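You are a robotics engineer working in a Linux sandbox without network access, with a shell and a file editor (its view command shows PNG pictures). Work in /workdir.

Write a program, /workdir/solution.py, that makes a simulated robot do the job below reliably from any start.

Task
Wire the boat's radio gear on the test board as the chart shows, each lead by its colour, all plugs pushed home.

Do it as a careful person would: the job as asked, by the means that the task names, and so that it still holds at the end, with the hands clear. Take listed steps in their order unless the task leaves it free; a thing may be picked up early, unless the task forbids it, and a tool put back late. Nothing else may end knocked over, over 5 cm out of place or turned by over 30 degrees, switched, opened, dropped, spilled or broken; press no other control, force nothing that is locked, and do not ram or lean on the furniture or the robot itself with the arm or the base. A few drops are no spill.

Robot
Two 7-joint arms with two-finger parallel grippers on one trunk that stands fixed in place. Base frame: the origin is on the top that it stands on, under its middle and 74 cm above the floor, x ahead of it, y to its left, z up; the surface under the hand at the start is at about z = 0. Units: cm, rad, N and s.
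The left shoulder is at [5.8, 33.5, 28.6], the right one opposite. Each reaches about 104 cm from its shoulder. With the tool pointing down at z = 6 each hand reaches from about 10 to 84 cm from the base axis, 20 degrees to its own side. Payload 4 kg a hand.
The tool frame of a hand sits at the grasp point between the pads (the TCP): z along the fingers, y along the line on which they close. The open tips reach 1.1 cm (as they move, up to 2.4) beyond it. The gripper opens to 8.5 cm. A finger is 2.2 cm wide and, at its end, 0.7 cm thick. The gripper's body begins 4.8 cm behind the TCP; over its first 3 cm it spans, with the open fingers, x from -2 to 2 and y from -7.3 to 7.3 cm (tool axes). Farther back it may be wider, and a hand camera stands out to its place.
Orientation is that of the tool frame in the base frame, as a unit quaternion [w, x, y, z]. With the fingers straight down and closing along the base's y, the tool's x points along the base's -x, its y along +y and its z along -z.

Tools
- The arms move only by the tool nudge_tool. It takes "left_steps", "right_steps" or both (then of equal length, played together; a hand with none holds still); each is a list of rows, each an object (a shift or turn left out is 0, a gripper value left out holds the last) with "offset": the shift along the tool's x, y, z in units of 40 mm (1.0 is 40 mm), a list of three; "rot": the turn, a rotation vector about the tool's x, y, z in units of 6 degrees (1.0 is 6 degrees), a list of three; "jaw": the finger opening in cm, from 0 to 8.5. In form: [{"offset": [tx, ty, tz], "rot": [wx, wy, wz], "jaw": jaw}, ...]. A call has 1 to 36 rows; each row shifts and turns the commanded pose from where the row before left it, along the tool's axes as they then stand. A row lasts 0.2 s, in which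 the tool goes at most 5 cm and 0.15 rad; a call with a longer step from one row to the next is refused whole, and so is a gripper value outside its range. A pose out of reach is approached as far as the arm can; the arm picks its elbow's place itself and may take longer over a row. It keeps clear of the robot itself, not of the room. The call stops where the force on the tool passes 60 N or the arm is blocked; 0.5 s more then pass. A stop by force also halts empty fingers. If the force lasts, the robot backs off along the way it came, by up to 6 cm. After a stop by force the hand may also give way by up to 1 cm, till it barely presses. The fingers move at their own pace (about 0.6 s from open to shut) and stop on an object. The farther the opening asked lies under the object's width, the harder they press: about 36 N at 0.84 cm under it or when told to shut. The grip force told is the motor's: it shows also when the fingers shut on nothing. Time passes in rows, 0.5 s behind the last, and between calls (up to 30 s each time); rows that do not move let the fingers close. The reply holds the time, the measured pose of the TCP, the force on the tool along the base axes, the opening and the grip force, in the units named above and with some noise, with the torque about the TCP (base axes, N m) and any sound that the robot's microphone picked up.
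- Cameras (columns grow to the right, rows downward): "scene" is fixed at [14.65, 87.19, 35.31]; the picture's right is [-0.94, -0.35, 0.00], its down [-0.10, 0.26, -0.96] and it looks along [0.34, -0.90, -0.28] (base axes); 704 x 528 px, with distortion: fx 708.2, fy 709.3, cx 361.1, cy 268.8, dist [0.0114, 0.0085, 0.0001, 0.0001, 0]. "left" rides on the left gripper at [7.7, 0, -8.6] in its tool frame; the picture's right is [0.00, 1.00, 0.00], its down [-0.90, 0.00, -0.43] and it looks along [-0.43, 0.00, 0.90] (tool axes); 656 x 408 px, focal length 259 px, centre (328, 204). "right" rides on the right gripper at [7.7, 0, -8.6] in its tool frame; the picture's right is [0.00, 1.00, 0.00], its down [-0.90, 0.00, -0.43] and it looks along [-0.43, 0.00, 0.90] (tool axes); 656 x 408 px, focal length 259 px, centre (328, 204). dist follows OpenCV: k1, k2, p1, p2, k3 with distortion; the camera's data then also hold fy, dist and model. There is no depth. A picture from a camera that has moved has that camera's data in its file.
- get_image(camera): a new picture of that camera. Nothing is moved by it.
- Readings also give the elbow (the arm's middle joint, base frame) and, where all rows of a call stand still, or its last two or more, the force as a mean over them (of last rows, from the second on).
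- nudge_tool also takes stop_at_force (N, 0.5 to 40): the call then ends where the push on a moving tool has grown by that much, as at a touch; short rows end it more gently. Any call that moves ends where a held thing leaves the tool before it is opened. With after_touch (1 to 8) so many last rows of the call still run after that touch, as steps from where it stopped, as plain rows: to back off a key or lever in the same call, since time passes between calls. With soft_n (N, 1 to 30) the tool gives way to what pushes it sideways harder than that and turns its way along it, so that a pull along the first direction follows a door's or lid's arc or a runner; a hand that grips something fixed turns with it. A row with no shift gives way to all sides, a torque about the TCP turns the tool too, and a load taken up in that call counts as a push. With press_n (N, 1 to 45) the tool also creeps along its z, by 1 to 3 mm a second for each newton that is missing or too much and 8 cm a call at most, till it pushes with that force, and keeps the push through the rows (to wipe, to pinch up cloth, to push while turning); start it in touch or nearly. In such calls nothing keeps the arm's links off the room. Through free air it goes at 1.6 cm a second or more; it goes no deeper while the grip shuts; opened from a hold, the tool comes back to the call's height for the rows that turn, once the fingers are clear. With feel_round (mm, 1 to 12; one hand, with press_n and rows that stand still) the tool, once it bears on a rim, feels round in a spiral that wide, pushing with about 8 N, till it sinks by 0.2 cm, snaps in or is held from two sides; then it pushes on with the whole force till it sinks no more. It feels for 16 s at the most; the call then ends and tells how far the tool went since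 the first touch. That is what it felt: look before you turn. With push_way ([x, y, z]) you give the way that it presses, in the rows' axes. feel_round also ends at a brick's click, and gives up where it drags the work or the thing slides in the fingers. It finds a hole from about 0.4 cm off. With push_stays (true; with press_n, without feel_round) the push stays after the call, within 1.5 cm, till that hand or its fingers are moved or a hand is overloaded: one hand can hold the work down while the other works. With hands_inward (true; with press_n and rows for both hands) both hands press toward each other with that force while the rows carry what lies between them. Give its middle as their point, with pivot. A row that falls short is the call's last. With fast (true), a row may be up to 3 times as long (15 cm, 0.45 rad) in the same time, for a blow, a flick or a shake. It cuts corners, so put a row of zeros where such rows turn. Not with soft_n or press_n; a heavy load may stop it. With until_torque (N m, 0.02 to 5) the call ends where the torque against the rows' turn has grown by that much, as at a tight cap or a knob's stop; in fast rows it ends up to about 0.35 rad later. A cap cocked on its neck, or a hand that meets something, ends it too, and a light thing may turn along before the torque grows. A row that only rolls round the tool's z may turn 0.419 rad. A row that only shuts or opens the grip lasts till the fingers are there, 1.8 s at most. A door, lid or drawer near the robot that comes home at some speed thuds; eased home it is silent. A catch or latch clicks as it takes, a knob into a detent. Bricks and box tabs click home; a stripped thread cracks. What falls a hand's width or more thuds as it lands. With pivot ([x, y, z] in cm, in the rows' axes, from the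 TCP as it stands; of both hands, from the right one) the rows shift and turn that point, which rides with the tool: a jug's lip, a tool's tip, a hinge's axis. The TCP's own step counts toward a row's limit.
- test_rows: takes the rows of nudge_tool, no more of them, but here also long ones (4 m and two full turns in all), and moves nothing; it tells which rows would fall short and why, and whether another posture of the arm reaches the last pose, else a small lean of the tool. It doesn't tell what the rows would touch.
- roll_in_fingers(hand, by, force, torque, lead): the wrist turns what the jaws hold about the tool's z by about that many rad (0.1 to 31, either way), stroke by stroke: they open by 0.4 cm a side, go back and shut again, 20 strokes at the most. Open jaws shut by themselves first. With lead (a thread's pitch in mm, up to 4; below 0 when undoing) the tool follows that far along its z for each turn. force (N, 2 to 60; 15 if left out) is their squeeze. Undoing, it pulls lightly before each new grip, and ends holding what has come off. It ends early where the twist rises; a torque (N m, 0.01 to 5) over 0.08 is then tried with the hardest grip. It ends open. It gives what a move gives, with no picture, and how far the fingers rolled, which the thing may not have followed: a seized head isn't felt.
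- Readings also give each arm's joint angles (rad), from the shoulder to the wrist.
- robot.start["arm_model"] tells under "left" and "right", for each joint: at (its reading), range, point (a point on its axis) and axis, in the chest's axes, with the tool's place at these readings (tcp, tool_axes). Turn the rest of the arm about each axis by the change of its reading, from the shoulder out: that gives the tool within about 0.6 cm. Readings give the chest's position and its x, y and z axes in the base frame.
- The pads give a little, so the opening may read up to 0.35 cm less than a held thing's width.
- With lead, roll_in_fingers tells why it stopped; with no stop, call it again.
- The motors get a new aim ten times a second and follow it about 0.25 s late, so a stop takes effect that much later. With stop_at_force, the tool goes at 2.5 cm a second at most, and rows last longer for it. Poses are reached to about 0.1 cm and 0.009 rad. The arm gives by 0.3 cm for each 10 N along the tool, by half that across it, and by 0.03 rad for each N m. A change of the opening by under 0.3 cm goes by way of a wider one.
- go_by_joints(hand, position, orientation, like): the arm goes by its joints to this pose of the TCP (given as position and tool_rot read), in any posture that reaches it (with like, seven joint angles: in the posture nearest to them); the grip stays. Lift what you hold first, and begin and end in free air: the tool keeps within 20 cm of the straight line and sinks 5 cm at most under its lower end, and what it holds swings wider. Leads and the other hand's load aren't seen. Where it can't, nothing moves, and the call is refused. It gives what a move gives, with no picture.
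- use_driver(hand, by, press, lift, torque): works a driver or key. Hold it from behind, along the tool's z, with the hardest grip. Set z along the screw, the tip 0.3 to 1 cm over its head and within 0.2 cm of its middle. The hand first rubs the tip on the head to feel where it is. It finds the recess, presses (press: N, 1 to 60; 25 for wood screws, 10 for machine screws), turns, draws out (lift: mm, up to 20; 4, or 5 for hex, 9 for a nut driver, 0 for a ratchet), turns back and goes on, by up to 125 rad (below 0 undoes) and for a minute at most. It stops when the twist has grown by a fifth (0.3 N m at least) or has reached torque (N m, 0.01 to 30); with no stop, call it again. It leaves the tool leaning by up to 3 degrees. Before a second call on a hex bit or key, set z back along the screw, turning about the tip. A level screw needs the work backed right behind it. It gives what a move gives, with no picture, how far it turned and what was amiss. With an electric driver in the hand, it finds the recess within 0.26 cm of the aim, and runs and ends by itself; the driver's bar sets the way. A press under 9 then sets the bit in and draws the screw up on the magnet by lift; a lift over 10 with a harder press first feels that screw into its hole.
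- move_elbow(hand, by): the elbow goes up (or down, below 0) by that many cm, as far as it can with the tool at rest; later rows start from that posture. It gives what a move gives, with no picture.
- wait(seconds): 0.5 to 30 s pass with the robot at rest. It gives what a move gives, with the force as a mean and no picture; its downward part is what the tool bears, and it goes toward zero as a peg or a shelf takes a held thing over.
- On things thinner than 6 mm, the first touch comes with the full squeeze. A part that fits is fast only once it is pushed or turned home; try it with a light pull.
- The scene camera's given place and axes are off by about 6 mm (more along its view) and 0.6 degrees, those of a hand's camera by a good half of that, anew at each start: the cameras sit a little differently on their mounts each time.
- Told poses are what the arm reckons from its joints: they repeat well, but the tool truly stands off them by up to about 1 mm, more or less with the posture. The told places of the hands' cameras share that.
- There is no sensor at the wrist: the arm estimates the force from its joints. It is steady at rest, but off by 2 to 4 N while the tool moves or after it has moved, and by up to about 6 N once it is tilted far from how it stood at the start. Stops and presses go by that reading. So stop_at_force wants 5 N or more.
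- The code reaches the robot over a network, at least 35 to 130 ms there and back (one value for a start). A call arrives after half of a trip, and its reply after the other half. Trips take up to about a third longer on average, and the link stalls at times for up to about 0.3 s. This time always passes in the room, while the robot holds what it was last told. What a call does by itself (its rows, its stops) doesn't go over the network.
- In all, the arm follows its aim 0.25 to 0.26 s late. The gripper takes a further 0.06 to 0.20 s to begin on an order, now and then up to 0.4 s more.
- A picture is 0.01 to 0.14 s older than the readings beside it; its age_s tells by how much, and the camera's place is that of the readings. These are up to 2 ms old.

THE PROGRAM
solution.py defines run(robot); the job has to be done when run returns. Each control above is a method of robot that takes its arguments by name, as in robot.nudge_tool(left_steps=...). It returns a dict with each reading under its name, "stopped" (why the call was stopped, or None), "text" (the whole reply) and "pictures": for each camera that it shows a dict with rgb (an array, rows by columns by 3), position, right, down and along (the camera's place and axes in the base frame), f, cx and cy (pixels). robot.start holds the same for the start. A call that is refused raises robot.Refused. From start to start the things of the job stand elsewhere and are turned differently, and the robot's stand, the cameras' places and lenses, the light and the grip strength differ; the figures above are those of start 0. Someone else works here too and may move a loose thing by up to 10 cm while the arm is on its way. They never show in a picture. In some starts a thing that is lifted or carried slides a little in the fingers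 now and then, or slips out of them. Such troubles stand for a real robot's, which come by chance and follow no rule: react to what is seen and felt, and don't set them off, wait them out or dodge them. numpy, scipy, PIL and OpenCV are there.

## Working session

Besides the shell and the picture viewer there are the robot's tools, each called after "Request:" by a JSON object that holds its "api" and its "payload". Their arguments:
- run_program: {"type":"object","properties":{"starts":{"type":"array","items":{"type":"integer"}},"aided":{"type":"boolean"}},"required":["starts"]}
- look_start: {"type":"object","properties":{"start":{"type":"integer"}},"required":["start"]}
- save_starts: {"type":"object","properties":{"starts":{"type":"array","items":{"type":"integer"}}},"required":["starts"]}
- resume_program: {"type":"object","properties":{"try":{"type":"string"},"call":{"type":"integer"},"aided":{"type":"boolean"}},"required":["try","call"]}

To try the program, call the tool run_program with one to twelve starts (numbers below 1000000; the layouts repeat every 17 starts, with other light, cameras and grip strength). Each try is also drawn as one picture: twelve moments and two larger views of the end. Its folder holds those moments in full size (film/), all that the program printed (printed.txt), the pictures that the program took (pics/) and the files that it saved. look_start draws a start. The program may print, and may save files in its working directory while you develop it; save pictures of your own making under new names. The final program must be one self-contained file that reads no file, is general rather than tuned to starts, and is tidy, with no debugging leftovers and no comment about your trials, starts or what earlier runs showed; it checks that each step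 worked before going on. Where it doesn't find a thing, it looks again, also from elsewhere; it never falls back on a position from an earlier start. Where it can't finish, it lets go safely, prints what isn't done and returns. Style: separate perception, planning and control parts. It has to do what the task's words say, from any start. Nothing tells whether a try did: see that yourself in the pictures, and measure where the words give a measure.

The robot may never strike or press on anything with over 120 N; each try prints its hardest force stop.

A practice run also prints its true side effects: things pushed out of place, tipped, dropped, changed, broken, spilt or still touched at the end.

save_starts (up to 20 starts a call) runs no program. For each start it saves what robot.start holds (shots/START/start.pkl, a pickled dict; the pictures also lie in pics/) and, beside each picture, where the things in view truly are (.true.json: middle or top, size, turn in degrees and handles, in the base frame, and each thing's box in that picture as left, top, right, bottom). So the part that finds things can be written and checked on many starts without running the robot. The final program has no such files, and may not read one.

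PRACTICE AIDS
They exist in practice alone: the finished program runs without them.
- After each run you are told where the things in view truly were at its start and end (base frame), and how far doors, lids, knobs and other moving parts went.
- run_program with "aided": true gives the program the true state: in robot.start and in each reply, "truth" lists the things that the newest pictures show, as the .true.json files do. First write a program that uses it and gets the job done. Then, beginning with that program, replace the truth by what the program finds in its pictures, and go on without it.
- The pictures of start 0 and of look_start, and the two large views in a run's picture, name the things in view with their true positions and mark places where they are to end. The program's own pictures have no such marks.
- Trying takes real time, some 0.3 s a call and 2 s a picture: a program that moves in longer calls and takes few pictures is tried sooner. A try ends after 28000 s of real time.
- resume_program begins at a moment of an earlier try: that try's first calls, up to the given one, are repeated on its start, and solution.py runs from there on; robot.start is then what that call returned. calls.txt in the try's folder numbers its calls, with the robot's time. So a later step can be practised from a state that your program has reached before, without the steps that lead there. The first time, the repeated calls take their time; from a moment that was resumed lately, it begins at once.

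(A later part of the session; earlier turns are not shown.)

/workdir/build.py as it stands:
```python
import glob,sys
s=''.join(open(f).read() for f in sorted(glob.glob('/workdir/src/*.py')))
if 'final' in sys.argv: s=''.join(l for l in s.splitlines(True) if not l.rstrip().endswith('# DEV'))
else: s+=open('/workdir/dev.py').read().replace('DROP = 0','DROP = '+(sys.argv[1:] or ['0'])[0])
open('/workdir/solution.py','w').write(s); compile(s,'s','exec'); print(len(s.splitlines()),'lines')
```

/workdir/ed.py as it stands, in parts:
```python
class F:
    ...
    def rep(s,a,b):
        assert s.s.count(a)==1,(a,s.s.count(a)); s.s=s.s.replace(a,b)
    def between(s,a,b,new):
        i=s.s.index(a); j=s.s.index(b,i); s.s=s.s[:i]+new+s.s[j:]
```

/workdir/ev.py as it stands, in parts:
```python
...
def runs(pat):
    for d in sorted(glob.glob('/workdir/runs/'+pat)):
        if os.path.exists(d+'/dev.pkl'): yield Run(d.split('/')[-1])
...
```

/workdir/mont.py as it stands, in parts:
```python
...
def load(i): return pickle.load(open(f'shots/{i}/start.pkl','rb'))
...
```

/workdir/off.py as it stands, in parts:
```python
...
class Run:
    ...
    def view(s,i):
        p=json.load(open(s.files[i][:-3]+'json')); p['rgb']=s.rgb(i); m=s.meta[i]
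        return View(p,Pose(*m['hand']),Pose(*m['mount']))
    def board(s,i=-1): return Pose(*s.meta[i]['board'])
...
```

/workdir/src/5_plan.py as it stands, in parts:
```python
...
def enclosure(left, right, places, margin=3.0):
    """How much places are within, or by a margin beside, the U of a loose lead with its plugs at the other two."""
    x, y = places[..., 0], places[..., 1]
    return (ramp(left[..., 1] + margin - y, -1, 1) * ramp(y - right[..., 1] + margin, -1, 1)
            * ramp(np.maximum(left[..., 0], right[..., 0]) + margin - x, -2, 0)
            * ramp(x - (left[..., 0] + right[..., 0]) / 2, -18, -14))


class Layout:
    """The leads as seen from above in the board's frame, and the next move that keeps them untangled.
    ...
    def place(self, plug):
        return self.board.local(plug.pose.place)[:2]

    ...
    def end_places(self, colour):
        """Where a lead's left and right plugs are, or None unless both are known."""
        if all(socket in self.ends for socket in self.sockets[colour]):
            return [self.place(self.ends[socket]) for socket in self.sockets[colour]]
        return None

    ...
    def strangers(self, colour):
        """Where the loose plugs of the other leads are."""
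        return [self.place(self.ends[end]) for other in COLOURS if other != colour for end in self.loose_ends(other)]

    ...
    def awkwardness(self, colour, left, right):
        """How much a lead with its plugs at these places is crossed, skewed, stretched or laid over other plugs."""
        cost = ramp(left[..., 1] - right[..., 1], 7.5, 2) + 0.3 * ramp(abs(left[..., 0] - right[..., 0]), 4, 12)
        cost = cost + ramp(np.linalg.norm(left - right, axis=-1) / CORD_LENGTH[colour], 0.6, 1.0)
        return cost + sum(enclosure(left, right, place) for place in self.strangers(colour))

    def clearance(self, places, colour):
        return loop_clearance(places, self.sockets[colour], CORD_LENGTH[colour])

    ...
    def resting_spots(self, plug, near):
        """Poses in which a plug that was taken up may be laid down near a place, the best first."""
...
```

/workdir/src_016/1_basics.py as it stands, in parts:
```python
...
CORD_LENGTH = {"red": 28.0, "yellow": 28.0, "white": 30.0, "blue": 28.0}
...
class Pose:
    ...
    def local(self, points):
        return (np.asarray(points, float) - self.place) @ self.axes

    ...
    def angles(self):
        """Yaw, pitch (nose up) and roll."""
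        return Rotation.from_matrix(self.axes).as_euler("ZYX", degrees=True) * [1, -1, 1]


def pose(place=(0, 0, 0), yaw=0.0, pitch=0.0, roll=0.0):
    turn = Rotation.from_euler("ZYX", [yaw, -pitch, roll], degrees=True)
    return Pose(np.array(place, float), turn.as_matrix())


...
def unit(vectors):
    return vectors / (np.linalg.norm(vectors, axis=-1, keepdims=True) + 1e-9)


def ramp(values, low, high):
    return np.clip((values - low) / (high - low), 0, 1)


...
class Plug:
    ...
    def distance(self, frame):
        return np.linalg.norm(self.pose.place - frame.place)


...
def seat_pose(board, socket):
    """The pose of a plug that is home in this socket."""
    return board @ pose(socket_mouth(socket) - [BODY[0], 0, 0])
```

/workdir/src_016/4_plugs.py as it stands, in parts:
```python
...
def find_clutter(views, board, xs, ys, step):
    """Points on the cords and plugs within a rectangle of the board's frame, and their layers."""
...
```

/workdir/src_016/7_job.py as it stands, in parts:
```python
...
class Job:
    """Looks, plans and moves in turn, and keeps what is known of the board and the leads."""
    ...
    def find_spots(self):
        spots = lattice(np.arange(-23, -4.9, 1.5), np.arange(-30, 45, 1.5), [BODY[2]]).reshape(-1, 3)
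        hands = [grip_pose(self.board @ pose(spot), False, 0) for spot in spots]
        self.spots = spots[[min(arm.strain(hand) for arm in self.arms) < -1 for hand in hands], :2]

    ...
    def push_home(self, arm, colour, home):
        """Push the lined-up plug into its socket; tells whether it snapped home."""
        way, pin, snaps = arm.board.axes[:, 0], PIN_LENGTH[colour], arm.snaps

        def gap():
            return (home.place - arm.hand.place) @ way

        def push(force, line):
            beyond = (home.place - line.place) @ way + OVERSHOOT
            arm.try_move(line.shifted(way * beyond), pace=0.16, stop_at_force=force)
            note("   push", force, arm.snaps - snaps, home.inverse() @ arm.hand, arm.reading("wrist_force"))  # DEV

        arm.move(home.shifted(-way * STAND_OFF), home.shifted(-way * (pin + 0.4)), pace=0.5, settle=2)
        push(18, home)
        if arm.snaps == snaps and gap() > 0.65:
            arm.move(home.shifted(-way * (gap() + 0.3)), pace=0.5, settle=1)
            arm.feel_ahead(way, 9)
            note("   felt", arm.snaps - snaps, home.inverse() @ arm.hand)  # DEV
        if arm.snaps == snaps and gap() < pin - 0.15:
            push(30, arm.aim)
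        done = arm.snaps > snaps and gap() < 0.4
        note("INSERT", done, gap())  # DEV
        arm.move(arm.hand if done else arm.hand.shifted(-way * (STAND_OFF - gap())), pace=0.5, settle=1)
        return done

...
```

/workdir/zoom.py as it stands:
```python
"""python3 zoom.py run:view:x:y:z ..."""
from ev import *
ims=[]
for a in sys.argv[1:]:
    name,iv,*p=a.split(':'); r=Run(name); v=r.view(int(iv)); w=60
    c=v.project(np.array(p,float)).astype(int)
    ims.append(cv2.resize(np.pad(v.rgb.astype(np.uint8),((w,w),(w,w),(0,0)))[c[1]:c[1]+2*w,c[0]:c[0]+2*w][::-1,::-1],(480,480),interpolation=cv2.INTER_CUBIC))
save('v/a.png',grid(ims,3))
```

```bash
cd /workdir && cat runs/01[4-7]*/log.txt | grep "home?" | awk '{gsub("<","",$6); n[$5]++; s[$5]+=$6; q[$5]+=$6*$6; if($6<-0.1) print} END{for(c in n) print c, n[c], s[c]/n[c], sqrt(q[c]/n[c]-(s[c]/n[c])^2)}'; cat src/2_view.py | sed -n 1,80p
```

```text
c273 v77 t507 home? white -0.01 -0.06 -0.01|-0.6 0.3 1.1> 0.95
c289 v81 t506 home? white -0.00 -0.00 -0.01|0.0 -0.6 3.0> 0.91
c269 v77 t488 home? red -0.08 0.08 -0.01|0.8 -0.2 -2.7> 0.96
c269 v77 t488 home? red -0.00 0.04 0.00|0.8 -0.1 4.2> 0.82
c269 v77 t488 home? white -0.09 0.02 -0.00|-0.4 0.0 -0.9> 0.89
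c274 v79 t497 home? white -0.00 -0.00 -0.01|-0.1 -0.7 3.2> 0.95
c297 v85 t530 home? red -0.01 0.04 -0.00|0.2 -0.2 -1.6> 0.97
c297 v85 t530 home? white -0.02 -0.01 -0.00|0.5 -0.1 0.2> 0.94
c267 v75 t491 home? white -0.00 -0.01 -0.00|0.3 -0.0 -0.3> 0.85
c259 v75 t478 home? white -0.08 -0.02 -0.00|0.1 -0.0 1.2> 0.86
c265 v75 t482 home? white -0.00 -0.04 -0.01|-0.2 0.1 1.3> 0.88
c265 v75 t482 home? blue -0.00 0.00 0.00|-0.9 0.1 -3.8> 1.00
c270 v77 t491 home? white -0.04 -0.01 -0.00|0.1 -0.0 -1.0> 0.92
c291 v82 t536 home? white -0.01 0.00 -0.00|-0.3 -0.4 -0.2> 0.85
c291 v82 t536 home? blue -0.00 -0.03 0.01|-1.4 0.3 -22.3> 0.93
c251 v70 t471 home? white -0.00 0.01 -0.00|0.2 -0.0 -0.6> 0.91
c256 v72 t480 home? yellow -0.00 0.02 -0.01|0.3 -0.2 0.8> 0.98
c256 v72 t480 home? white -0.01 -0.06 -0.01|0.4 0.1 3.6> 0.95
c273 v77 t513 home? yellow -0.03 0.03 -0.00|0.7 -0.2 -0.7> 0.96
c273 v77 t513 home? blue -0.03 0.00 -0.00|-0.7 0.0 -4.9> 1.00
c227 v65 t384 home? white -0.05 -0.02 -0.00|0.6 -0.1 -0.4> 0.88
c232 v67 t392 home? white -0.02 -0.01 -0.01|0.1 0.1 2.9> 0.94
c265 v75 t464 home? white -0.04 0.00 -0.00|-0.1 -0.0 -1.8> 0.92
c295 v84 t544 home? white -0.02 -0.02 0.00|0.0 -0.1 -1.9> 0.87
c308 v87 t534 home? white -0.08 -0.01 -0.00|0.6 -0.1 0.9> 0.89
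c268 v76 t489 home? white -0.06 -0.05 -0.00|0.8 -0.0 2.8> 0.86
c273 v78 t491 home? red -0.01 0.02 -0.00|0.8 -0.2 -2.4> 1.00
c265 v75 t482 home? white -0.04 -0.03 -0.00|0.8 -0.1 -0.4> 0.86
c270 v77 t491 home? white -0.02 -0.04 -0.01|-0.3 -0.4 2.2> 0.88
c287 v81 t522 home? red -0.01 0.02 -0.00|0.4 -0.2 -0.7> 0.99
c287 v81 t522 home? white -0.06 -0.03 -0.00|0.5 -0.0 -0.3> 0.91
c325 v91 t565 home? white -0.01 -0.02 -0.00|0.7 -0.1 1.6> 0.84
c330 v93 t573 home? blue -0.01 -0.02 0.01|-0.5 0.1 -15.1> 0.89
c265 v75 t481 home? white -0.05 -0.02 -0.00|0.3 -0.0 -0.2> 0.85
c270 v77 t490 home? white -0.00 -0.01 -0.01|-0.1 -0.4 1.8> 0.96
c303 v86 t533 home? white -0.04 -0.04 -0.01|-0.4 0.1 2.7> 0.92
c377 v106 t663 home? white -0.04 -0.02 0.00|0.2 -0.0 -1.9> 0.92
c382 v108 t672 home? white -0.03 -0.03 -0.01|0.3 -0.3 3.1> 0.97
c382 v108 t672 home? blue -0.01 -0.01 0.00|-0.6 0.1 -4.6> 1.00
c382 v108 t672 home? blue -0.00 -0.00 0.00|0.1 0.0 -14.4> 0.88
c273 v78 t498 home? white -0.02 -0.01 -0.00|0.1 -0.1 0.2> 0.87
c265 v75 t477 home? white -0.00 -0.00 -0.00|0.2 -0.1 -0.6> 0.89
c270 v77 t486 home? white -0.02 0.00 -0.00|-0.4 -0.0 3.8> 0.92
c270 v77 t486 home? blue -0.00 -0.04 0.00|-0.4 0.1 -5.7> 1.00
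c270 v77 t486 home? blue -0.01 -0.04 0.01|-0.8 0.1 -15.2> 0.91
c353 v101 t624 home? red -0.00 0.02 -0.00|-0.1 -0.2 -0.6> 0.99
c284 v80 t516 home? white -0.01 -0.03 -0.01|0.1 0.2 2.1> 0.92
c289 v82 t525 home? white -0.02 -0.03 -0.00|0.5 -0.1 0.5> 0.90
c343 v106 t592 home? white -0.04 -0.02 -0.00|0.0 -0.0 0.7> 0.85
c348 v108 t600 home? yellow -0.00 0.03 -0.00|0.4 -0.2 -1.2> 0.97
c348 v108 t600 home? white -0.05 -0.02 -0.01|0.3 -0.5 1.6> 0.95
c344 v96 t615 home? white -0.06 -0.01 -0.00|0.5 -0.0 0.4> 0.90
c349 v98 t624 home? white -0.03 -0.03 -0.01|-0.2 -0.7 3.2> 0.92
c288 v80 t536 home? white -0.02 0.00 -0.00|-0.0 -0.0 -0.4> 0.87
c293 v82 t545 home? yellow -0.02 0.10 0.00|-2.0 -0.3 -0.3> 0.96
c293 v82 t545 home? white -0.01 -0.02 -0.01|0.2 -0.1 1.2> 0.94
c270 v77 t468 home? white -0.02 -0.01 -0.00|-0.1 -0.0 -1.5> 0.89
c290 v82 t523 home? yellow -0.03 0.08 -0.00|-1.6 -0.3 -2.2> 0.96
c295 v84 t532 home? white -0.03 -0.03 -0.00|0.6 -0.1 0.6> 0.86
c267 v75 t491 home? yellow -0.02 0.02 0.00|0.0 -0.2 1.5> 0.99
c267 v75 t491 home? white -0.03 -0.04 -0.01|0.1 -0.3 0.6> 0.87
c267 v75 t491 home? blue -0.01 -0.04 0.01|-0.1 0.0 -4.0> 1.00
c267 v75 t491 home? blue -0.01 -0.03 0.01|0.0 0.0 -13.8> 0.89
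c272 v77 t499 home? white -0.03 -0.02 -0.00|0.4 -0.0 0.2> 0.86
c268 v76 t509 home? blue -0.01 -0.02 0.00|-0.7 0.1 -2.8> 1.00
c268 v76 t509 home? blue -0.00 -0.04 0.01|-1.3 0.1 -12.4> 0.85
c273 v78 t518 home? white -0.05 -0.01 -0.00|0.6 -0.0 -0.5> 0.89
c306 v85 t547 home? white -0.04 -0.00 -0.00|0.1 -0.7 2.8> 0.97
c306 v85 t547 home? blue -0.00 -0.01 0.00|-0.6 0.1 -16.3> 0.88
c351 v98 t653 home? yellow -0.01 0.02 0.00|-0.2 -0.2 0.8> 1.00
c351 v98 t653 home? white -0.02 -0.05 -0.01|0.1 0.1 0.5> 0.91
c351 v98 t653 home? blue -0.00 -0.05 0.01|-0.5 0.1 -12.4> 0.88
c227 v65 t390 home? white -0.03 0.02 -0.00|-0.1 -0.1 -2.6> 0.93
c294 v85 t541 home? white -0.02 0.01 -0.00|0.2 0.0 -0.5> 0.88
c299 v87 t549 home? white -0.01 -0.02 -0.01|-0.8 -0.3 1.4> 0.92
c248 v70 t453 home? white -0.08 -0.03 -0.00|0.2 -0.0 0.6> 0.85
c253 v72 t462 home? blue -0.00 -0.06 0.02|-1.2 0.2 -21.8> 0.95
c246 v70 t452 home? white -0.05 0.00 -0.00|0.1 -0.0 1.0> 0.88
c251 v72 t460 home? blue -0.00 -0.01 0.00|-0.6 0.1 -5.7> 1.00
c273 v77 t495 home? yellow -0.02 0.06 -0.00|0.8 -0.2 0.5> 0.97
c273 v77 t495 home? white -0.01 -0.03 -0.01|0.4 0.4 1.9> 0.93
c273 v77 t495 home? blue -0.00 0.01 -0.00|-0.3 0.1 -6.2> 1.00
c278 v79 t504 home? yellow -0.01 0.01 -0.00|-0.5 -0.2 9.6> 0.95
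c278 v79 t504 home? white -0.02 -0.01 -0.00|-0.1 -0.1 -1.3> 0.87
c308 v87 t550 home? red -0.01 0.05 -0.00|0.1 -0.2 -1.5> 0.97
c268 v76 t481 home? white -0.04 -0.03 0.00|0.3 -0.0 -1.6> 0.85
c265 v75 t470 home? white -0.05 0.00 -0.00|-0.0 -0.1 0.2> 0.88
c332 v93 t588 home? red -0.01 0.05 -0.00|0.4 -0.2 -0.6> 1.00
c332 v93 t588 home? white -0.01 -0.01 -0.00|0.1 -0.0 0.3> 0.88
c270 v77 t504 home? white -0.02 -0.03 -0.00|0.3 -0.0 0.3> 0.87
c256 v73 t481 home? yellow -0.00 0.01 -0.00|1.1 -0.3 -1.3> 0.96
c256 v73 t481 home? white -0.00 -0.01 -0.01|-0.2 -0.1 2.1> 0.93
red 98 0.0418367 0.0420968
white 98 -0.00744898 0.0371239
yellow 98 0.0486735 0.0397604
blue 98 0.0306122 0.0238112
# ======================================================================================
# Perception: pictures
# ======================================================================================

class View:
    """A picture of a hand camera, with the hand's pose and the correction of the camera's mount."""

    def __init__(self, picture, hand, mount):
        left, _, right = np.linalg.svd(np.transpose([picture[k] for k in ("right", "down", "along")]))
        self.told = Pose(np.array(picture["position"], float), left @ right)
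        self.camera = self.told @ mount
        self.hand = hand
        self.rgb = np.asarray(picture["rgb"], np.float32)
        self.focal = picture["f"]
        self.centre = np.array([picture["cx"], picture["cy"]]) - 0.5

    def project(self, points):
        seen = self.camera.local(points)
        return seen[..., :2] / np.maximum(seen[..., 2:], 0.1) * self.focal + self.centre

    def rays(self, pixels):
        flat = (np.asarray(pixels, float) - self.centre) / self.focal
        return np.concatenate([flat, np.ones_like(flat[..., :1])], axis=-1) @ self.camera.axes.T

    def on_level(self, pixels, height):
        rays = self.rays(pixels)
        return self.camera.place + rays * (height - self.camera.place[2]) / rays[..., 2:]

    def sample(self, image, points):
        """The values that an image of this view has where these points appear."""
        pixels = self.project(points).astype(np.float32)
        table = pixels.reshape(len(pixels), -1, 2)
        values = cv2.remap(image, table, None, cv2.INTER_LINEAR)
        return values.reshape(pixels.shape[:-1] + image.shape[2:])

    def colours_at(self, points):
        return np.concatenate([self.sample(half, points) for half in self._layers], axis=-1)

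    def layer(self, index):
        return self._layers[index // 4][..., index % 4]

    def _layers(self):
        visible = self._past_open_fingers()[..., None]
        layers = np.dstack([colour_map(self.rgb) * visible, visible]).astype(np.float32)
        return layers[..., :4].copy(), layers[..., 4:].copy()

    def _past_open_fingers(self):
        visible = np.ones(self.rgb.shape[:2], np.float32)
        parts = [lattice((-2.2, 2.2), (-7.3, 7.3), (4.6, 8))]
        for side in (-1, 1):
            parts.append(lattice((-1.3, 1.3), (4.1 * side, 5.7 * side), (-1.25, 3)))
            parts.append(lattice((-2.1, 2.1), (3.6 * side, 7.5 * side), (2.0, 8)))
        for part in parts:
            corners = self.project(self.hand(part.reshape(-1, 3))).astype(np.int32)
            cv2.fillConvexPoly(visible, cv2.convexHull(corners), 0)
        return visible


def colour_map(rgb):
    """How much each pixel is red, yellow, white, blue, black, shaded and green.

    Colours are judged against the bare wood nearby, which cancels exposure, cast and glare.
    """
    light = np.log(cv2.GaussianBlur(rgb, (0, 0), 0.7) + 8)
    light -= np.median(light[:len(light) // 2:3, ::3].reshape(-1, 3), axis=0)
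    for reach in (12, 4):
        r, g, b = np.moveaxis(light, 2, 0)
        wood = (abs(r - g) < 0.11) & (abs(b - g) < 0.16) & (g > -0.7) & (g < 0.3)
        sums = np.dstack([light * wood[..., None], wood.astype(np.float32)])
        sums = cv2.resize(sums, None, fx=0.25, fy=0.25, interpolation=cv2.INTER_AREA)
        sums = cv2.resize(cv2.GaussianBlur(sums, (0, 0), reach), light.shape[1::-1])
        light -= sums[..., :3] / (sums[..., 3:] + 0.01)
    r, g, b = np.moveaxis(light, 2, 0)
    red = ramp(r - g, 0.12, 0.45)
    green = ramp(g - r, 0.3, 0.5) * ramp(2 * g - r - b, 0.2, 0.35)
    yellow = ramp(2 * g - r - b + 0.5 * np.minimum(g, 0.4), 0.14, 0.5) * ramp(r - b, -0.05, 0.1)
    blue = ramp(b - r, 0.5, 0.9) * ramp(b, -0.9, -0.5) * (1 - green)
    white = ramp(b, 0.1, 0.5) * ramp(b - r, 0.05, 0.2) * (1 - blue)
    plain = (1 - red) * (1 - blue) * (1 - green)
```

```bash
cd /workdir && cat > /tmp/e.py <<'EOF'
import sys; sys.path.insert(0,'/workdir')
from ed import F
with F('src/7_job.py') as f:
    f.rep('''        push(18, home)
        if arm.snaps == snaps and gap() > 0.65:
''','''        push(18, home)
        short = arm.snaps == snaps or gap() > 0.03
        if arm.snaps == snaps and gap() > 0.65:
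''')
    f.rep('''        if arm.snaps == snaps and gap() < pin - 0.15:
            push(30, arm.aim)
''','''        if short and gap() < pin - 0.15:
            push(30 if arm.snaps == snaps else 20, arm.aim)
''')
EOF
python3 /tmp/e.py && python3 build.py; python3 top.py 017_start326:4:10 017_start323:0:15; cat src/6_arm.py
```

```text
1515 lines
# ======================================================================================
# Control: one arm
# ======================================================================================

class Setback(Exception):
    """A step did not work out; the job goes on from a fresh look."""


class Arm:
    """Moves one hand, and keeps its commanded pose, its readings and its camera's calibration."""

    EASY_POSTURE = [-0.9, 0.33, -1.45, 1.73, 0.34, 1.38, 2.52]      # elbow up and a little outward
    WRIST_RANGE = (26.5, 69.0)                                      # distance from the shoulder

    def __init__(self, robot, name):
        self.robot, self.name = robot, name
        self.side = 1 if name == "left" else -1
        start = robot.start
        chest = Pose(np.array(start["chest position"]), np.transpose(start["chest axes"]))
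        self.shoulder = chest(start["arm_model"][name]["point"][1])
        self.reply = start
        self.aim = self.hand
        self.snaps = self.pops = 0              # of plugs going home and coming out, as heard so far
        self.mount = pose()
        self.board = None                       # the board's pose as this arm reckons it

    def reading(self, what):
        return self.reply[f"{self.name}_{what}"]

    @property
    def hand(self):
        w, x, y, z = self.reading("tool_rot")
        return Pose(np.array(self.reading("position"), float),
                    Rotation.from_quat([x, y, z, w]).as_matrix() @ HAND_TO_TOOL)

    @property
    def holding(self):
        return self.reading("grasp_force") > 3 and self.reading("grip_width") > 0.1

    def look(self):
        picture = self.robot.get_image(camera=self.name)["pictures"][self.name]
        record_view(self)  # DEV
        return View(picture, self.hand, self.mount)

    def yaw_of(self, hand):
        """A hand pose's yaw, counted the way round that this arm's last joint can turn."""
        return wrapped(hand.angles[0], 70 * self.side)

    def strain(self, hand):
        """Below 0 where a hand pose is within the arm's reach and twist."""
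        wrist = hand(WRIST_ON_HAND) - self.shoulder
        distance = np.linalg.norm(wrist)
        twist = self.side * (np.degrees(np.arctan2(wrist[1], wrist[0])) - self.yaw_of(hand))
        return max(self.WRIST_RANGE[0] - distance, distance - self.WRIST_RANGE[1], (twist - 35) / 5)

    def within_reach(self, hand):
        """A hand pose moved level toward or away from the shoulder, as far as is needed to reach it."""
        wrist = hand(WRIST_ON_HAND) - self.shoulder
        distance = np.linalg.norm(wrist)
        wanted = np.clip(distance, self.WRIST_RANGE[0] - 1, self.WRIST_RANGE[1] + 1.5)
        return hand.shifted(unit(wrist * [1, 1, 0]) * (wanted - distance))

    def _rows(self, path, pace):
        rows, last = [], self.aim
        for goal in path:
            begin = np.concatenate([last.place, [self.yaw_of(last)], last.angles[1:]])
            change = np.concatenate([goal.place, [self.yaw_of(goal)], goal.angles[1:]]) - begin
            count = int(np.ceil(max(np.linalg.norm(change[:3]) / pace, np.linalg.norm(change[3:]) / 6.5) - 1e-3))
            for k in range(1, count + 1):
                values = begin + change * k / count
                hand = pose(values[:3], *values[3:])
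                step = last.inverse() @ hand
                turn = Rotation.from_matrix(step.axes).as_rotvec(degrees=True)
                rows.append({"offset": (HAND_TO_TOOL @ step.place / 4).tolist(),
                             "rot": (HAND_TO_TOOL @ turn / 6).tolist()})
                last = hand
        return rows

    def _nudge(self, rows, **options):
        """Play rows; tells whether they all ran."""
        try:
            self.reply = self.robot.nudge_tool(**{f"{self.name}_steps": rows}, **options)
        except self.robot.Refused as refusal:
            self.aim = self.hand
            raise Setback(f"a move was refused ({refusal})") from refusal
        self.snaps += "snap" in str(self.reply.get("heard"))
        self.pops += "pop" in str(self.reply.get("heard"))
        complete = not self.reply["stopped"] and "out of reach" not in self.reply["text"]
        if not complete:
            self.aim = self.hand
        return complete

    def try_move(self, *path, pace=4.0, jaw=None, settle=0, **options):
        """Go through these hand poses at so many cm a row; tells whether the hand got there."""
        rows = self._rows(path, pace) + [{} for _ in range(settle)] or [{}]
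        if jaw is not None:
            rows[0]["jaw"] = jaw
        self.aim = path[-1]
        arrived = all(self._nudge(rows[k:k + 36], **options) for k in range(0, len(rows), 36))
        error = self.aim.inverse() @ self.hand
        if settle and (np.linalg.norm(error.place) > 0.14 or abs(error.angles).max() > 0.7):
            self.aim = self.hand
        return arrived

    def move(self, *path, **options):
        if not self.try_move(*path, **options):
            raise Setback(self.reply["stopped"] or "a pose was out of reach")

    def set_jaw(self, opening):
        self._nudge([{"jaw": opening}, {}, {}])

    def feel_ahead(self, way, force):
        """Push along a base direction, feeling round for a hole."""
        self._nudge([{}, {}, {}], press_n=force, feel_round=4, push_way=(HAND_TO_TOOL @ (way @ self.aim.axes)).tolist())
        self.aim = self.hand

    def ease_posture(self):
        """Bring the elbow up and unwind the wrist, if the joints have strayed."""
        joints = self.reading("joint angles")
        if joints[1] > 0 and abs(joints[0]) < 2 and abs(joints[4]) < 1.3 and joints[6] > 1:
            return
        easy = pose([38, 26 * self.side, 32])
        self.try_move(self.aim.at_height(32), easy, settle=1)
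        try:
            self.reply = self.robot.go_by_joints(hand=self.name, position=easy.place.tolist(),
                                                 orientation=[0, 0, 1, 0], like=self.EASY_POSTURE)
            self.aim = self.hand
        except self.robot.Refused:
            note("POSTURE refused", self.name)  # DEV
            return
```

View /workdir/v/a.png

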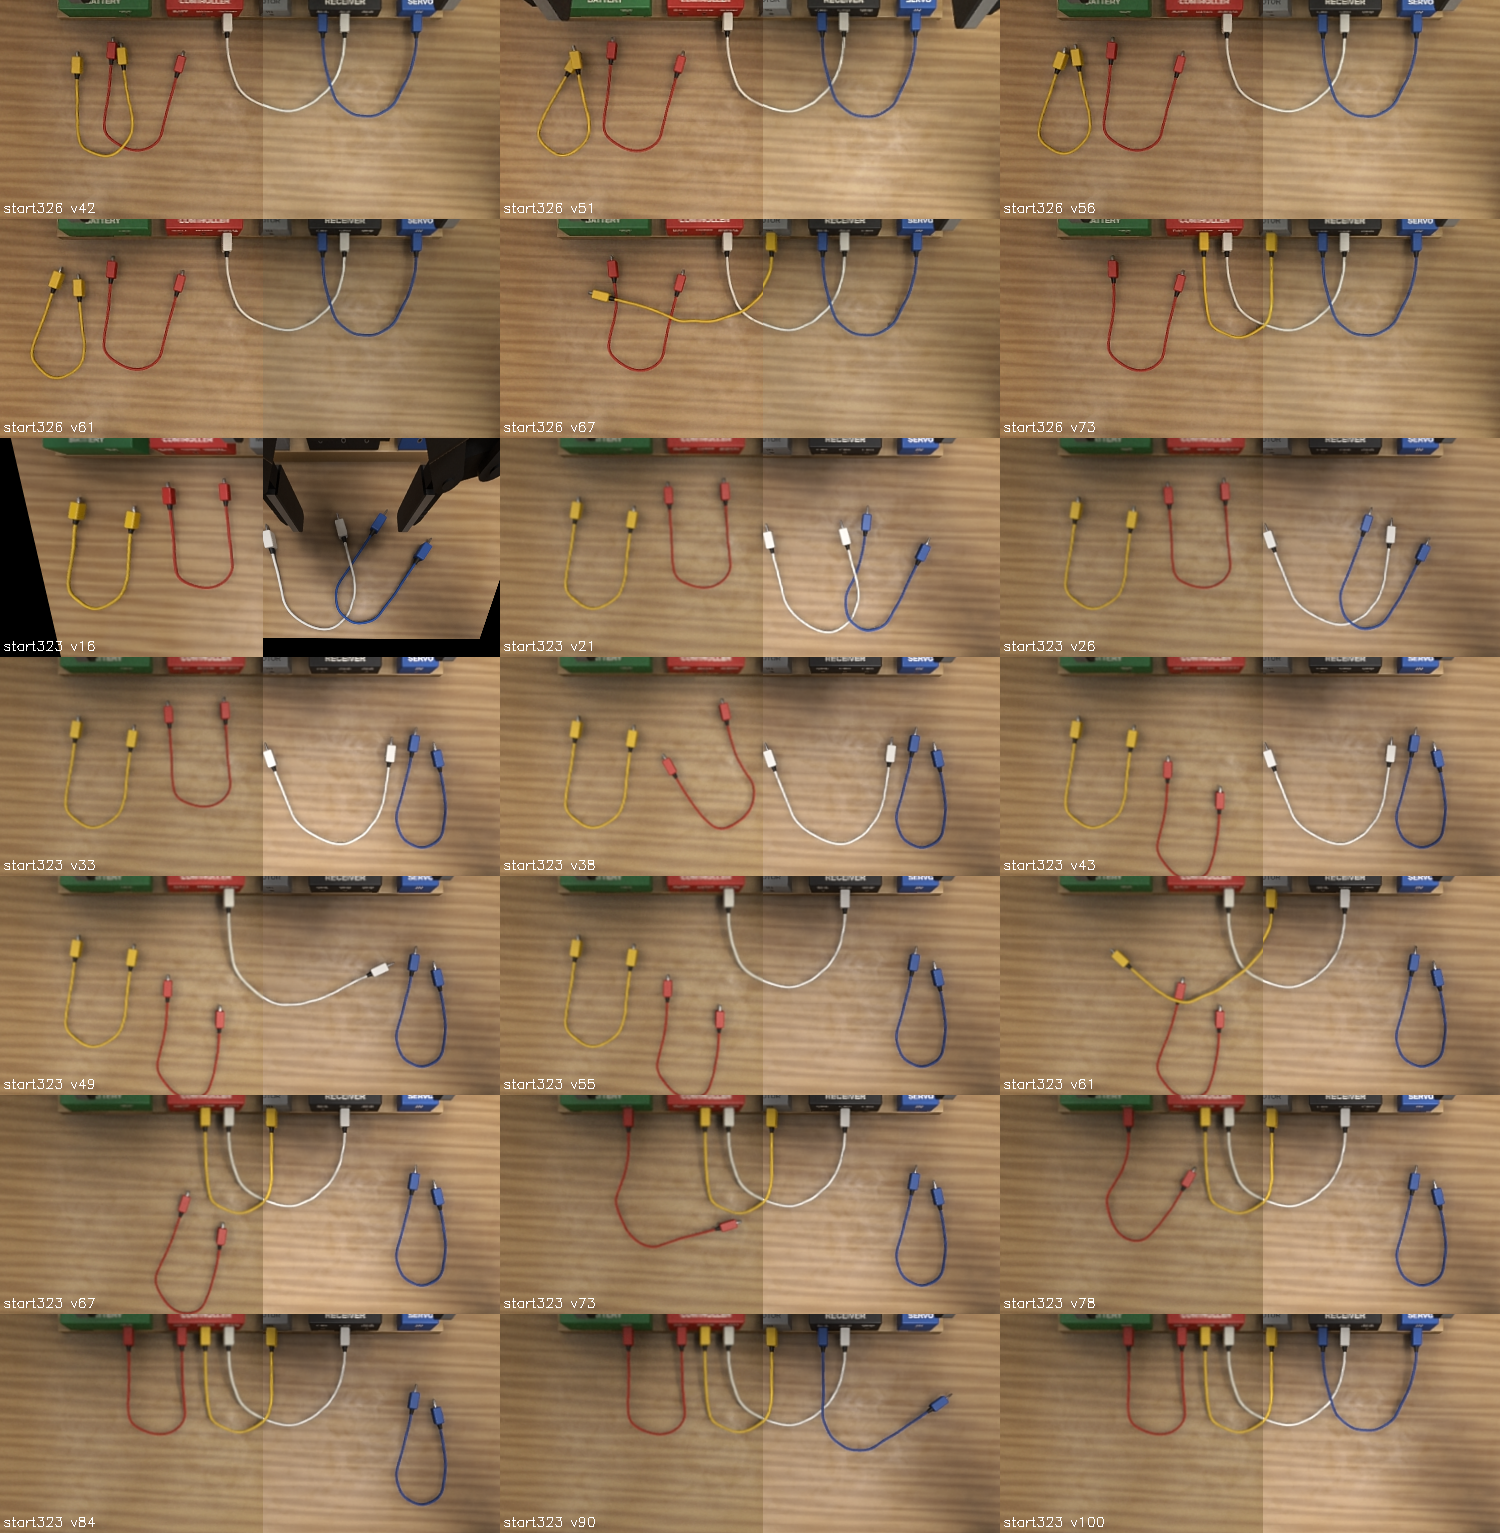

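```bash
cd /workdir && grep -E "STEP|LAY|fine|grips" runs/017_start326/log.txt | sed -n 13,26p | cut -c1-170; grep "v42 .*survey" runs/017_start326/log.txt | cut -c1-100
```

```text
c139 v42 t258 STEP yellow <38.55 31.61 0.58|9.4 -4.9 -4.4> ('MOTOR', 'IN') left False 0
c146 v45 t269    fine yellow <38.49 31.56 0.68|6.1 1.5 0.7> 0.93 err
c146 v45 t269    grips 10 1.39@-2.7/1.4/z2.5/r0.0 1.45@-4.3/1.4/z2.5/r0.0 4.22@-0.3/2.2/z2.5/r0.0
c150 v45 t277 LAY <37.89 38.51 0.80|-0.0 -0.0 0.0>
c166 v51 t301 STEP yellow <34.10 37.47 1.36|-162.4 -1.9 42.2> ('MOTOR', 'IN') left False 0
c173 v54 t315    fine yellow <37.23 39.32 0.94|-32.7 6.7 3.3> 0.64 err
c173 v54 t315    grips 10 1.11@-0.8/1.9/z2.6/r2.1 1.19@-1.7/2.2/z2.6/r2.1 1.60@-0.3/2.2/z2.7/r2.1
c182 v56 t336 STEP yellow <38.34 38.96 0.45|13.3 -4.4 2.5> ('MOTOR', 'IN') left False 0
c189 v59 t348    fine yellow <38.28 38.72 0.68|9.2 -0.5 -0.9> 0.97 err
c189 v59 t348    grips 9 1.34@2.6/1.4/z2.5/r0.0 1.35@-0.3/1.9/z2.5/r0.0 1.85@-0.3/2.2/z2.5/r0.0
c193 v59 t357 LAY <36.39 38.51 0.80|-0.0 -0.0 0.0>
c201 v61 t370 STEP yellow <36.48 38.54 0.61|4.2 -2.6 4.6> ('MOTOR', 'IN') left False 0
c208 v64 t381    fine yellow <36.46 38.45 0.72|1.9 -0.4 1.6> 0.96 err
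c208 v64 t381    grips 9 0.20@-0.3/2.2/z2.5/r0.0 0.28@-0.3/1.9/z2.5/r0.0 0.20@-0.3/2.2/z2.5/r0.0
c139 v42 t258    survey blue <43.24 -0.69 2.83|-0.2 1.5 -1.3> 2.74 err
c139 v42 t258    survey red <39.44 33.22 0.53|-2.0 -5.4 -0.6> 2.62 err
c139 v42 t258    survey red <37.21 22.30 0.52|-15.8 -2.0 -1.4> 2.61 err
c139 v42 t258    survey yellow <37.10 38.82 0.62|0.2 -1.9 3.5> 2.59 err
c139 v42 t258    survey yellow <38.55 31.61 0.58|9.4 -4.9 -4.4> 2.53 err
c139 v42 t258    survey white <43.14 15.21 2.51|4.4 -8.6 16.0> 2.49 err
c139 v42 t258    survey white <43.17 -4.02 2.75|-2.0 -4.8 -2.1> 2.46 err
c139 v42 t258    survey blue <43.14 -14.90 2.82|-2.1 -1.2 -0.5> 2.12 err
```

```bash
cd /workdir && cat > /tmp/e.py <<'EOF'
import sys; sys.path.insert(0,'/workdir')
from ed import F
with F('src/5_plan.py') as f:
    f.between('    def awkwardness(self','    def clearance(self','''    def awkwardness(self, colour, left, right):
        """How badly a lead would lie with its plugs at these places."""
        span = left - right
        crossed = ramp(span[..., 1], 7.5, 2)
        doubled = ramp(abs(span[..., 1]), 3.8, 2.5)
        skewed = ramp(abs(span[..., 0]), 4, 12)
        stretched = ramp(np.linalg.norm(span, axis=-1) / CORD_LENGTH[colour], 0.6, 1.0)
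        over_plugs = sum(enclosure(left, right, place) for place in self.strangers(colour))
        return crossed + 1.5 * doubled + 0.3 * skewed + stretched + over_plugs

''')
EOF
python3 /tmp/e.py && python3 build.py && python3 simplan.py | sed 's/.*|//' && cat > rs.py <<'EOF'
"""resting spots for every LAY that follows a socket step: python3 rs.py PAT"""
from ev import *
W={('BATTERY','OUT'):'red',('CONTROLLER','BATT'):'red',('CONTROLLER','MOTOR'):'yellow',('MOTOR','IN'):'yellow',('CONTROLLER','SIGNAL'):'white',('RECEIVER','CH2'):'white',('RECEIVER','CH1'):'blue',('SERVO','IN'):'blue'}
off.note=lambda *a:None
class Rb: start=load(0)
P=lambda m,i:pose([float(x) for x in m[i].split()],*[float(x) for x in m[i+1].split()])
for r in runs(sys.argv[1]):
    L=open(r.dir+'/log.txt').read().split('\n'); step=None; job=None
    for l in L:
        m=re.match(r"c\d+ v(\d+) t\d+ STEP (\w+) <(.*?)\|(.*?)> \('(\w+)', '(.*?)'\)",l)
        if m: step=m
        k=re.match(r"c\d+ v\d+ t\d+ LAY <(.*?)\|(.*?)>",l)
        if k and step[5]!='PARK':
            iv=int(step[1]); b=r.board(); b=pose(b.place*[1,1,0],b.angles[0])
            if not job: job=Job(Rb); job.board=b; job.find_spots()
            plugs=[Plug(q[1],P(q,2)) for q in (re.match(r"c\d+ v%d t\d+ +survey (\w+) <(.*?)\|(.*?)>"%iv,x) for x in L) if q]
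            seated={s for s in W if any(p.colour==W[s] and p.distance(seat_pose(b,s))<1.5 for p in plugs)}
            loose=[p for p in plugs if all(p.distance(seat_pose(b,s))>1.5 for s in seated)]
            lay=Layout(b,W,seated,loose,find_clutter([r.view(iv-1),r.view(iv)],b,(-28,-1),(-35,50),.3),job.spots,[])
            p=min(lay.ends.values(),key=lambda q:q.distance(P(step,3))); goal=seat_pose(b,(step[5],step[6]))
            here=p.pose.place; t=goal([-7,0,0])-here
            s=lay.resting_spots(p,here+unit(t)*min(np.linalg.norm(t),8))[0]
            print(r.dir[-12:],iv,p.colour,lay.place(p).round(),'was',b.local(P(k,1).place)[:2].round(),'now',b.local(s.place)[:2].round(),'ends',np.round(lay.end_places(p.colour) or 0).tolist())
EOF
python3 rs.py '01[4-7]*'
```

```text
1519 lines
 [r -6,17>-15,16 r0] [r -5,8>-19,8 r0] W8 W-11 Y0 Y11 R23 R15 B-7 B-21 1.9s
 [r -5,14>-16,14 r0] [r -8,5>-21,5 r0] W8 W-11 Y0 Y11 R23 R15 B-7 B-21 1.9s
 W-11 W8 B-7 B-21 Y0 Y11 R15 R23 0.7s
 W8 W-11 B-7 B-21 Y0 Y11 R15 R23 0.7s
 [r -6,15>-15,16 r0] [r -9,6>-20,9 r0] W8 W-11 Y0 Y11 R23 R15 B-7 B-21 1.8s
 [r -7,8>-20,9 r0] W8 W-11 Y0 Y11 R23 R15 B-7 B-21 0.9s
 [y -18,21>-22,22 r0] R23 R15 W8 W-11 Y0 Y11 B-7 B-21 1.4s
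 [y -14,22>-22,23 r0] [y -15,13>-23,16 r0] R23 R15 W8 W-11 Y0 Y11 B-7 B-21 2.0s
 [r -9,16>-15,16 r0] [r -8,7>-20,9 r0] W8 W-11 Y0 Y11 R23 R15 B-7 B-21 1.8s
 [r -11,16>-15,19 r0] [r -6,9>-18,12 r0] W8 W-11 Y0 Y11 R23 R15 B-7 B-21 1.9s
 [r -7,18>-13,19 r0] [r -9,9>-18,11 r0] [b -14,-14>-8,-22 l0] [b -15,-5>-11,-15 l0] W8 W-11 Y0 Y11 R23 R15 B-7 B-21 3.7s
 [r -9,9>-20,9 r0] W8 W-11 Y0 Y11 R23 R15 B-7 B-21 1.4s
 [r -10,14>-15,16 r0] [r -10,5>-20,8 r0] W8 W-11 Y0 Y11 R23 R15 B-7 B-21 2.2s
 [y -8,22>-22,16 r0] [y -5,30>-22,23 r0] R23 R15 B-21 B-7 W-11 W8 Y0 Y11 3.1s
 [r -10,7>-21,6 r0] W8 W-11 Y0 Y11 R23 R15 B-7 B-21 1.5s
 [y -6,21>-23,16 r0] [y -6,30>-23,24 l0] R23 R15 W-11 W8 Y0 Y11 B-7 B-21 2.1s
 [y -15,21>-23,21 r0] R23 R15 W8 W-11 Y0 Y11 B-7 B-21 2.1s
014_start203 74 yellow [-17.  22.] was [-11.  10.] now [-11.  11.] ends [[-17.0, 22.0], [-1.0, 0.0]]
014_start204 73 yellow [-10.  23.] was [-10.  10.] now [-10.  11.] ends [[-10.0, 23.0], [-1.0, 0.0]]
014_start207 46 yellow [-6. 25.] was [-10.  21.] now [-6. 36.] ends [[-7.0, 32.0], [-6.0, 25.0]]
014_start209 57 yellow [-9. 24.] was [-10.  11.] now [-9. 10.] ends [[-9.0, 24.0], [-1.0, -0.0]]
015_start213 70 blue [ -9. -28.] was [ -7. -22.] now [ -8. -21.] ends [[-1.0, -8.0], [-9.0, -28.0]]
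15_start5320 58 yellow [-17.  22.] was [-11.  10.] now [-11.  10.] ends [[-17.0, 22.0], [-1.0, -0.0]]
_start654323 55 blue [-15.  -5.] was [-7. -9.] now [-6. -9.] ends [[-15.0, -5.0], [-1.0, -22.0]]
5_start90321 73 yellow [-10.  24.] was [-9. 10.] now [-10.  11.] ends [[-10.0, 24.0], [-1.0, 0.0]]
016_start303 78 yellow [-11.  25.] was [-7. 12.] now [-6. 12.] ends [[-11.0, 25.0], [-1.0, -0.0]]
016_start304 57 yellow [-20.  21.] was [-11.  11.] now [-11.  10.] ends [[-20.0, 21.0], [-1.0, -0.0]]
016_start305 77 yellow [-15.  24.] was [-15.  10.] now [-13.  16.] ends [[-16.0, 26.0], [-15.0, 24.0]]
016_start306 73 red [-18.   8.] was [-11.  15.] now [-12.  15.] ends [[-1.0, 23.0], [-18.0, 8.0]]
016_start313 53 yellow [-16.  26.] was [-15.  18.] now [-16.  18.] ends [[-14.0, 29.0], [-16.0, 26.0]]
017_start323 73 red [-18.   8.] was [-11.  15.] now [-12.  15.] ends [[-1.0, 23.0], [-18.0, 8.0]]
017_start326 42 yellow [-6. 25.] was [-7. 32.] now [-7. 36.] ends [[-7.0, 32.0], [-6.0, 25.0]]
017_start326 56 yellow [-6. 32.] was [-8. 32.] now [-7. 30.] ends [[-7.0, 34.0], [-6.0, 32.0]]
```

```bash
cd /workdir && cat > /tmp/e.py <<'EOF'
import sys; sys.path.insert(0,'/workdir')
from ed import F
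with F('src/5_plan.py') as f:
    f.rep('''        crossed = ramp(span[..., 1], 7.5, 2)
        doubled = ramp(abs(span[..., 1]), 3.8, 2.5)
''','''        narrow = ramp(span[..., 1], 7.5, 2)
        crossed = ramp(span[..., 1], 3.8, 2.5)
''')
    f.rep("return crossed + 1.5 * doubled +","return narrow + 1.5 * crossed +")
EOF
python3 /tmp/e.py && python3 build.py && python3 rs.py '01[4-7]*' | grep -E "207|305|313|326"
```

```text
1519 lines
014_start207 46 yellow [-6. 25.] was [-10.  21.] now [-10.  21.] ends [[-7.0, 32.0], [-6.0, 25.0]]
016_start305 77 yellow [-15.  24.] was [-15.  10.] now [-13.  16.] ends [[-16.0, 26.0], [-15.0, 24.0]]
016_start313 53 yellow [-16.  26.] was [-15.  18.] now [-16.  18.] ends [[-14.0, 29.0], [-16.0, 26.0]]
017_start326 42 yellow [-6. 25.] was [-7. 32.] now [-10.  21.] ends [[-7.0, 32.0], [-6.0, 25.0]]
017_start326 56 yellow [-6. 32.] was [-8. 32.] now [-7. 30.] ends [[-7.0, 34.0], [-6.0, 32.0]]
```

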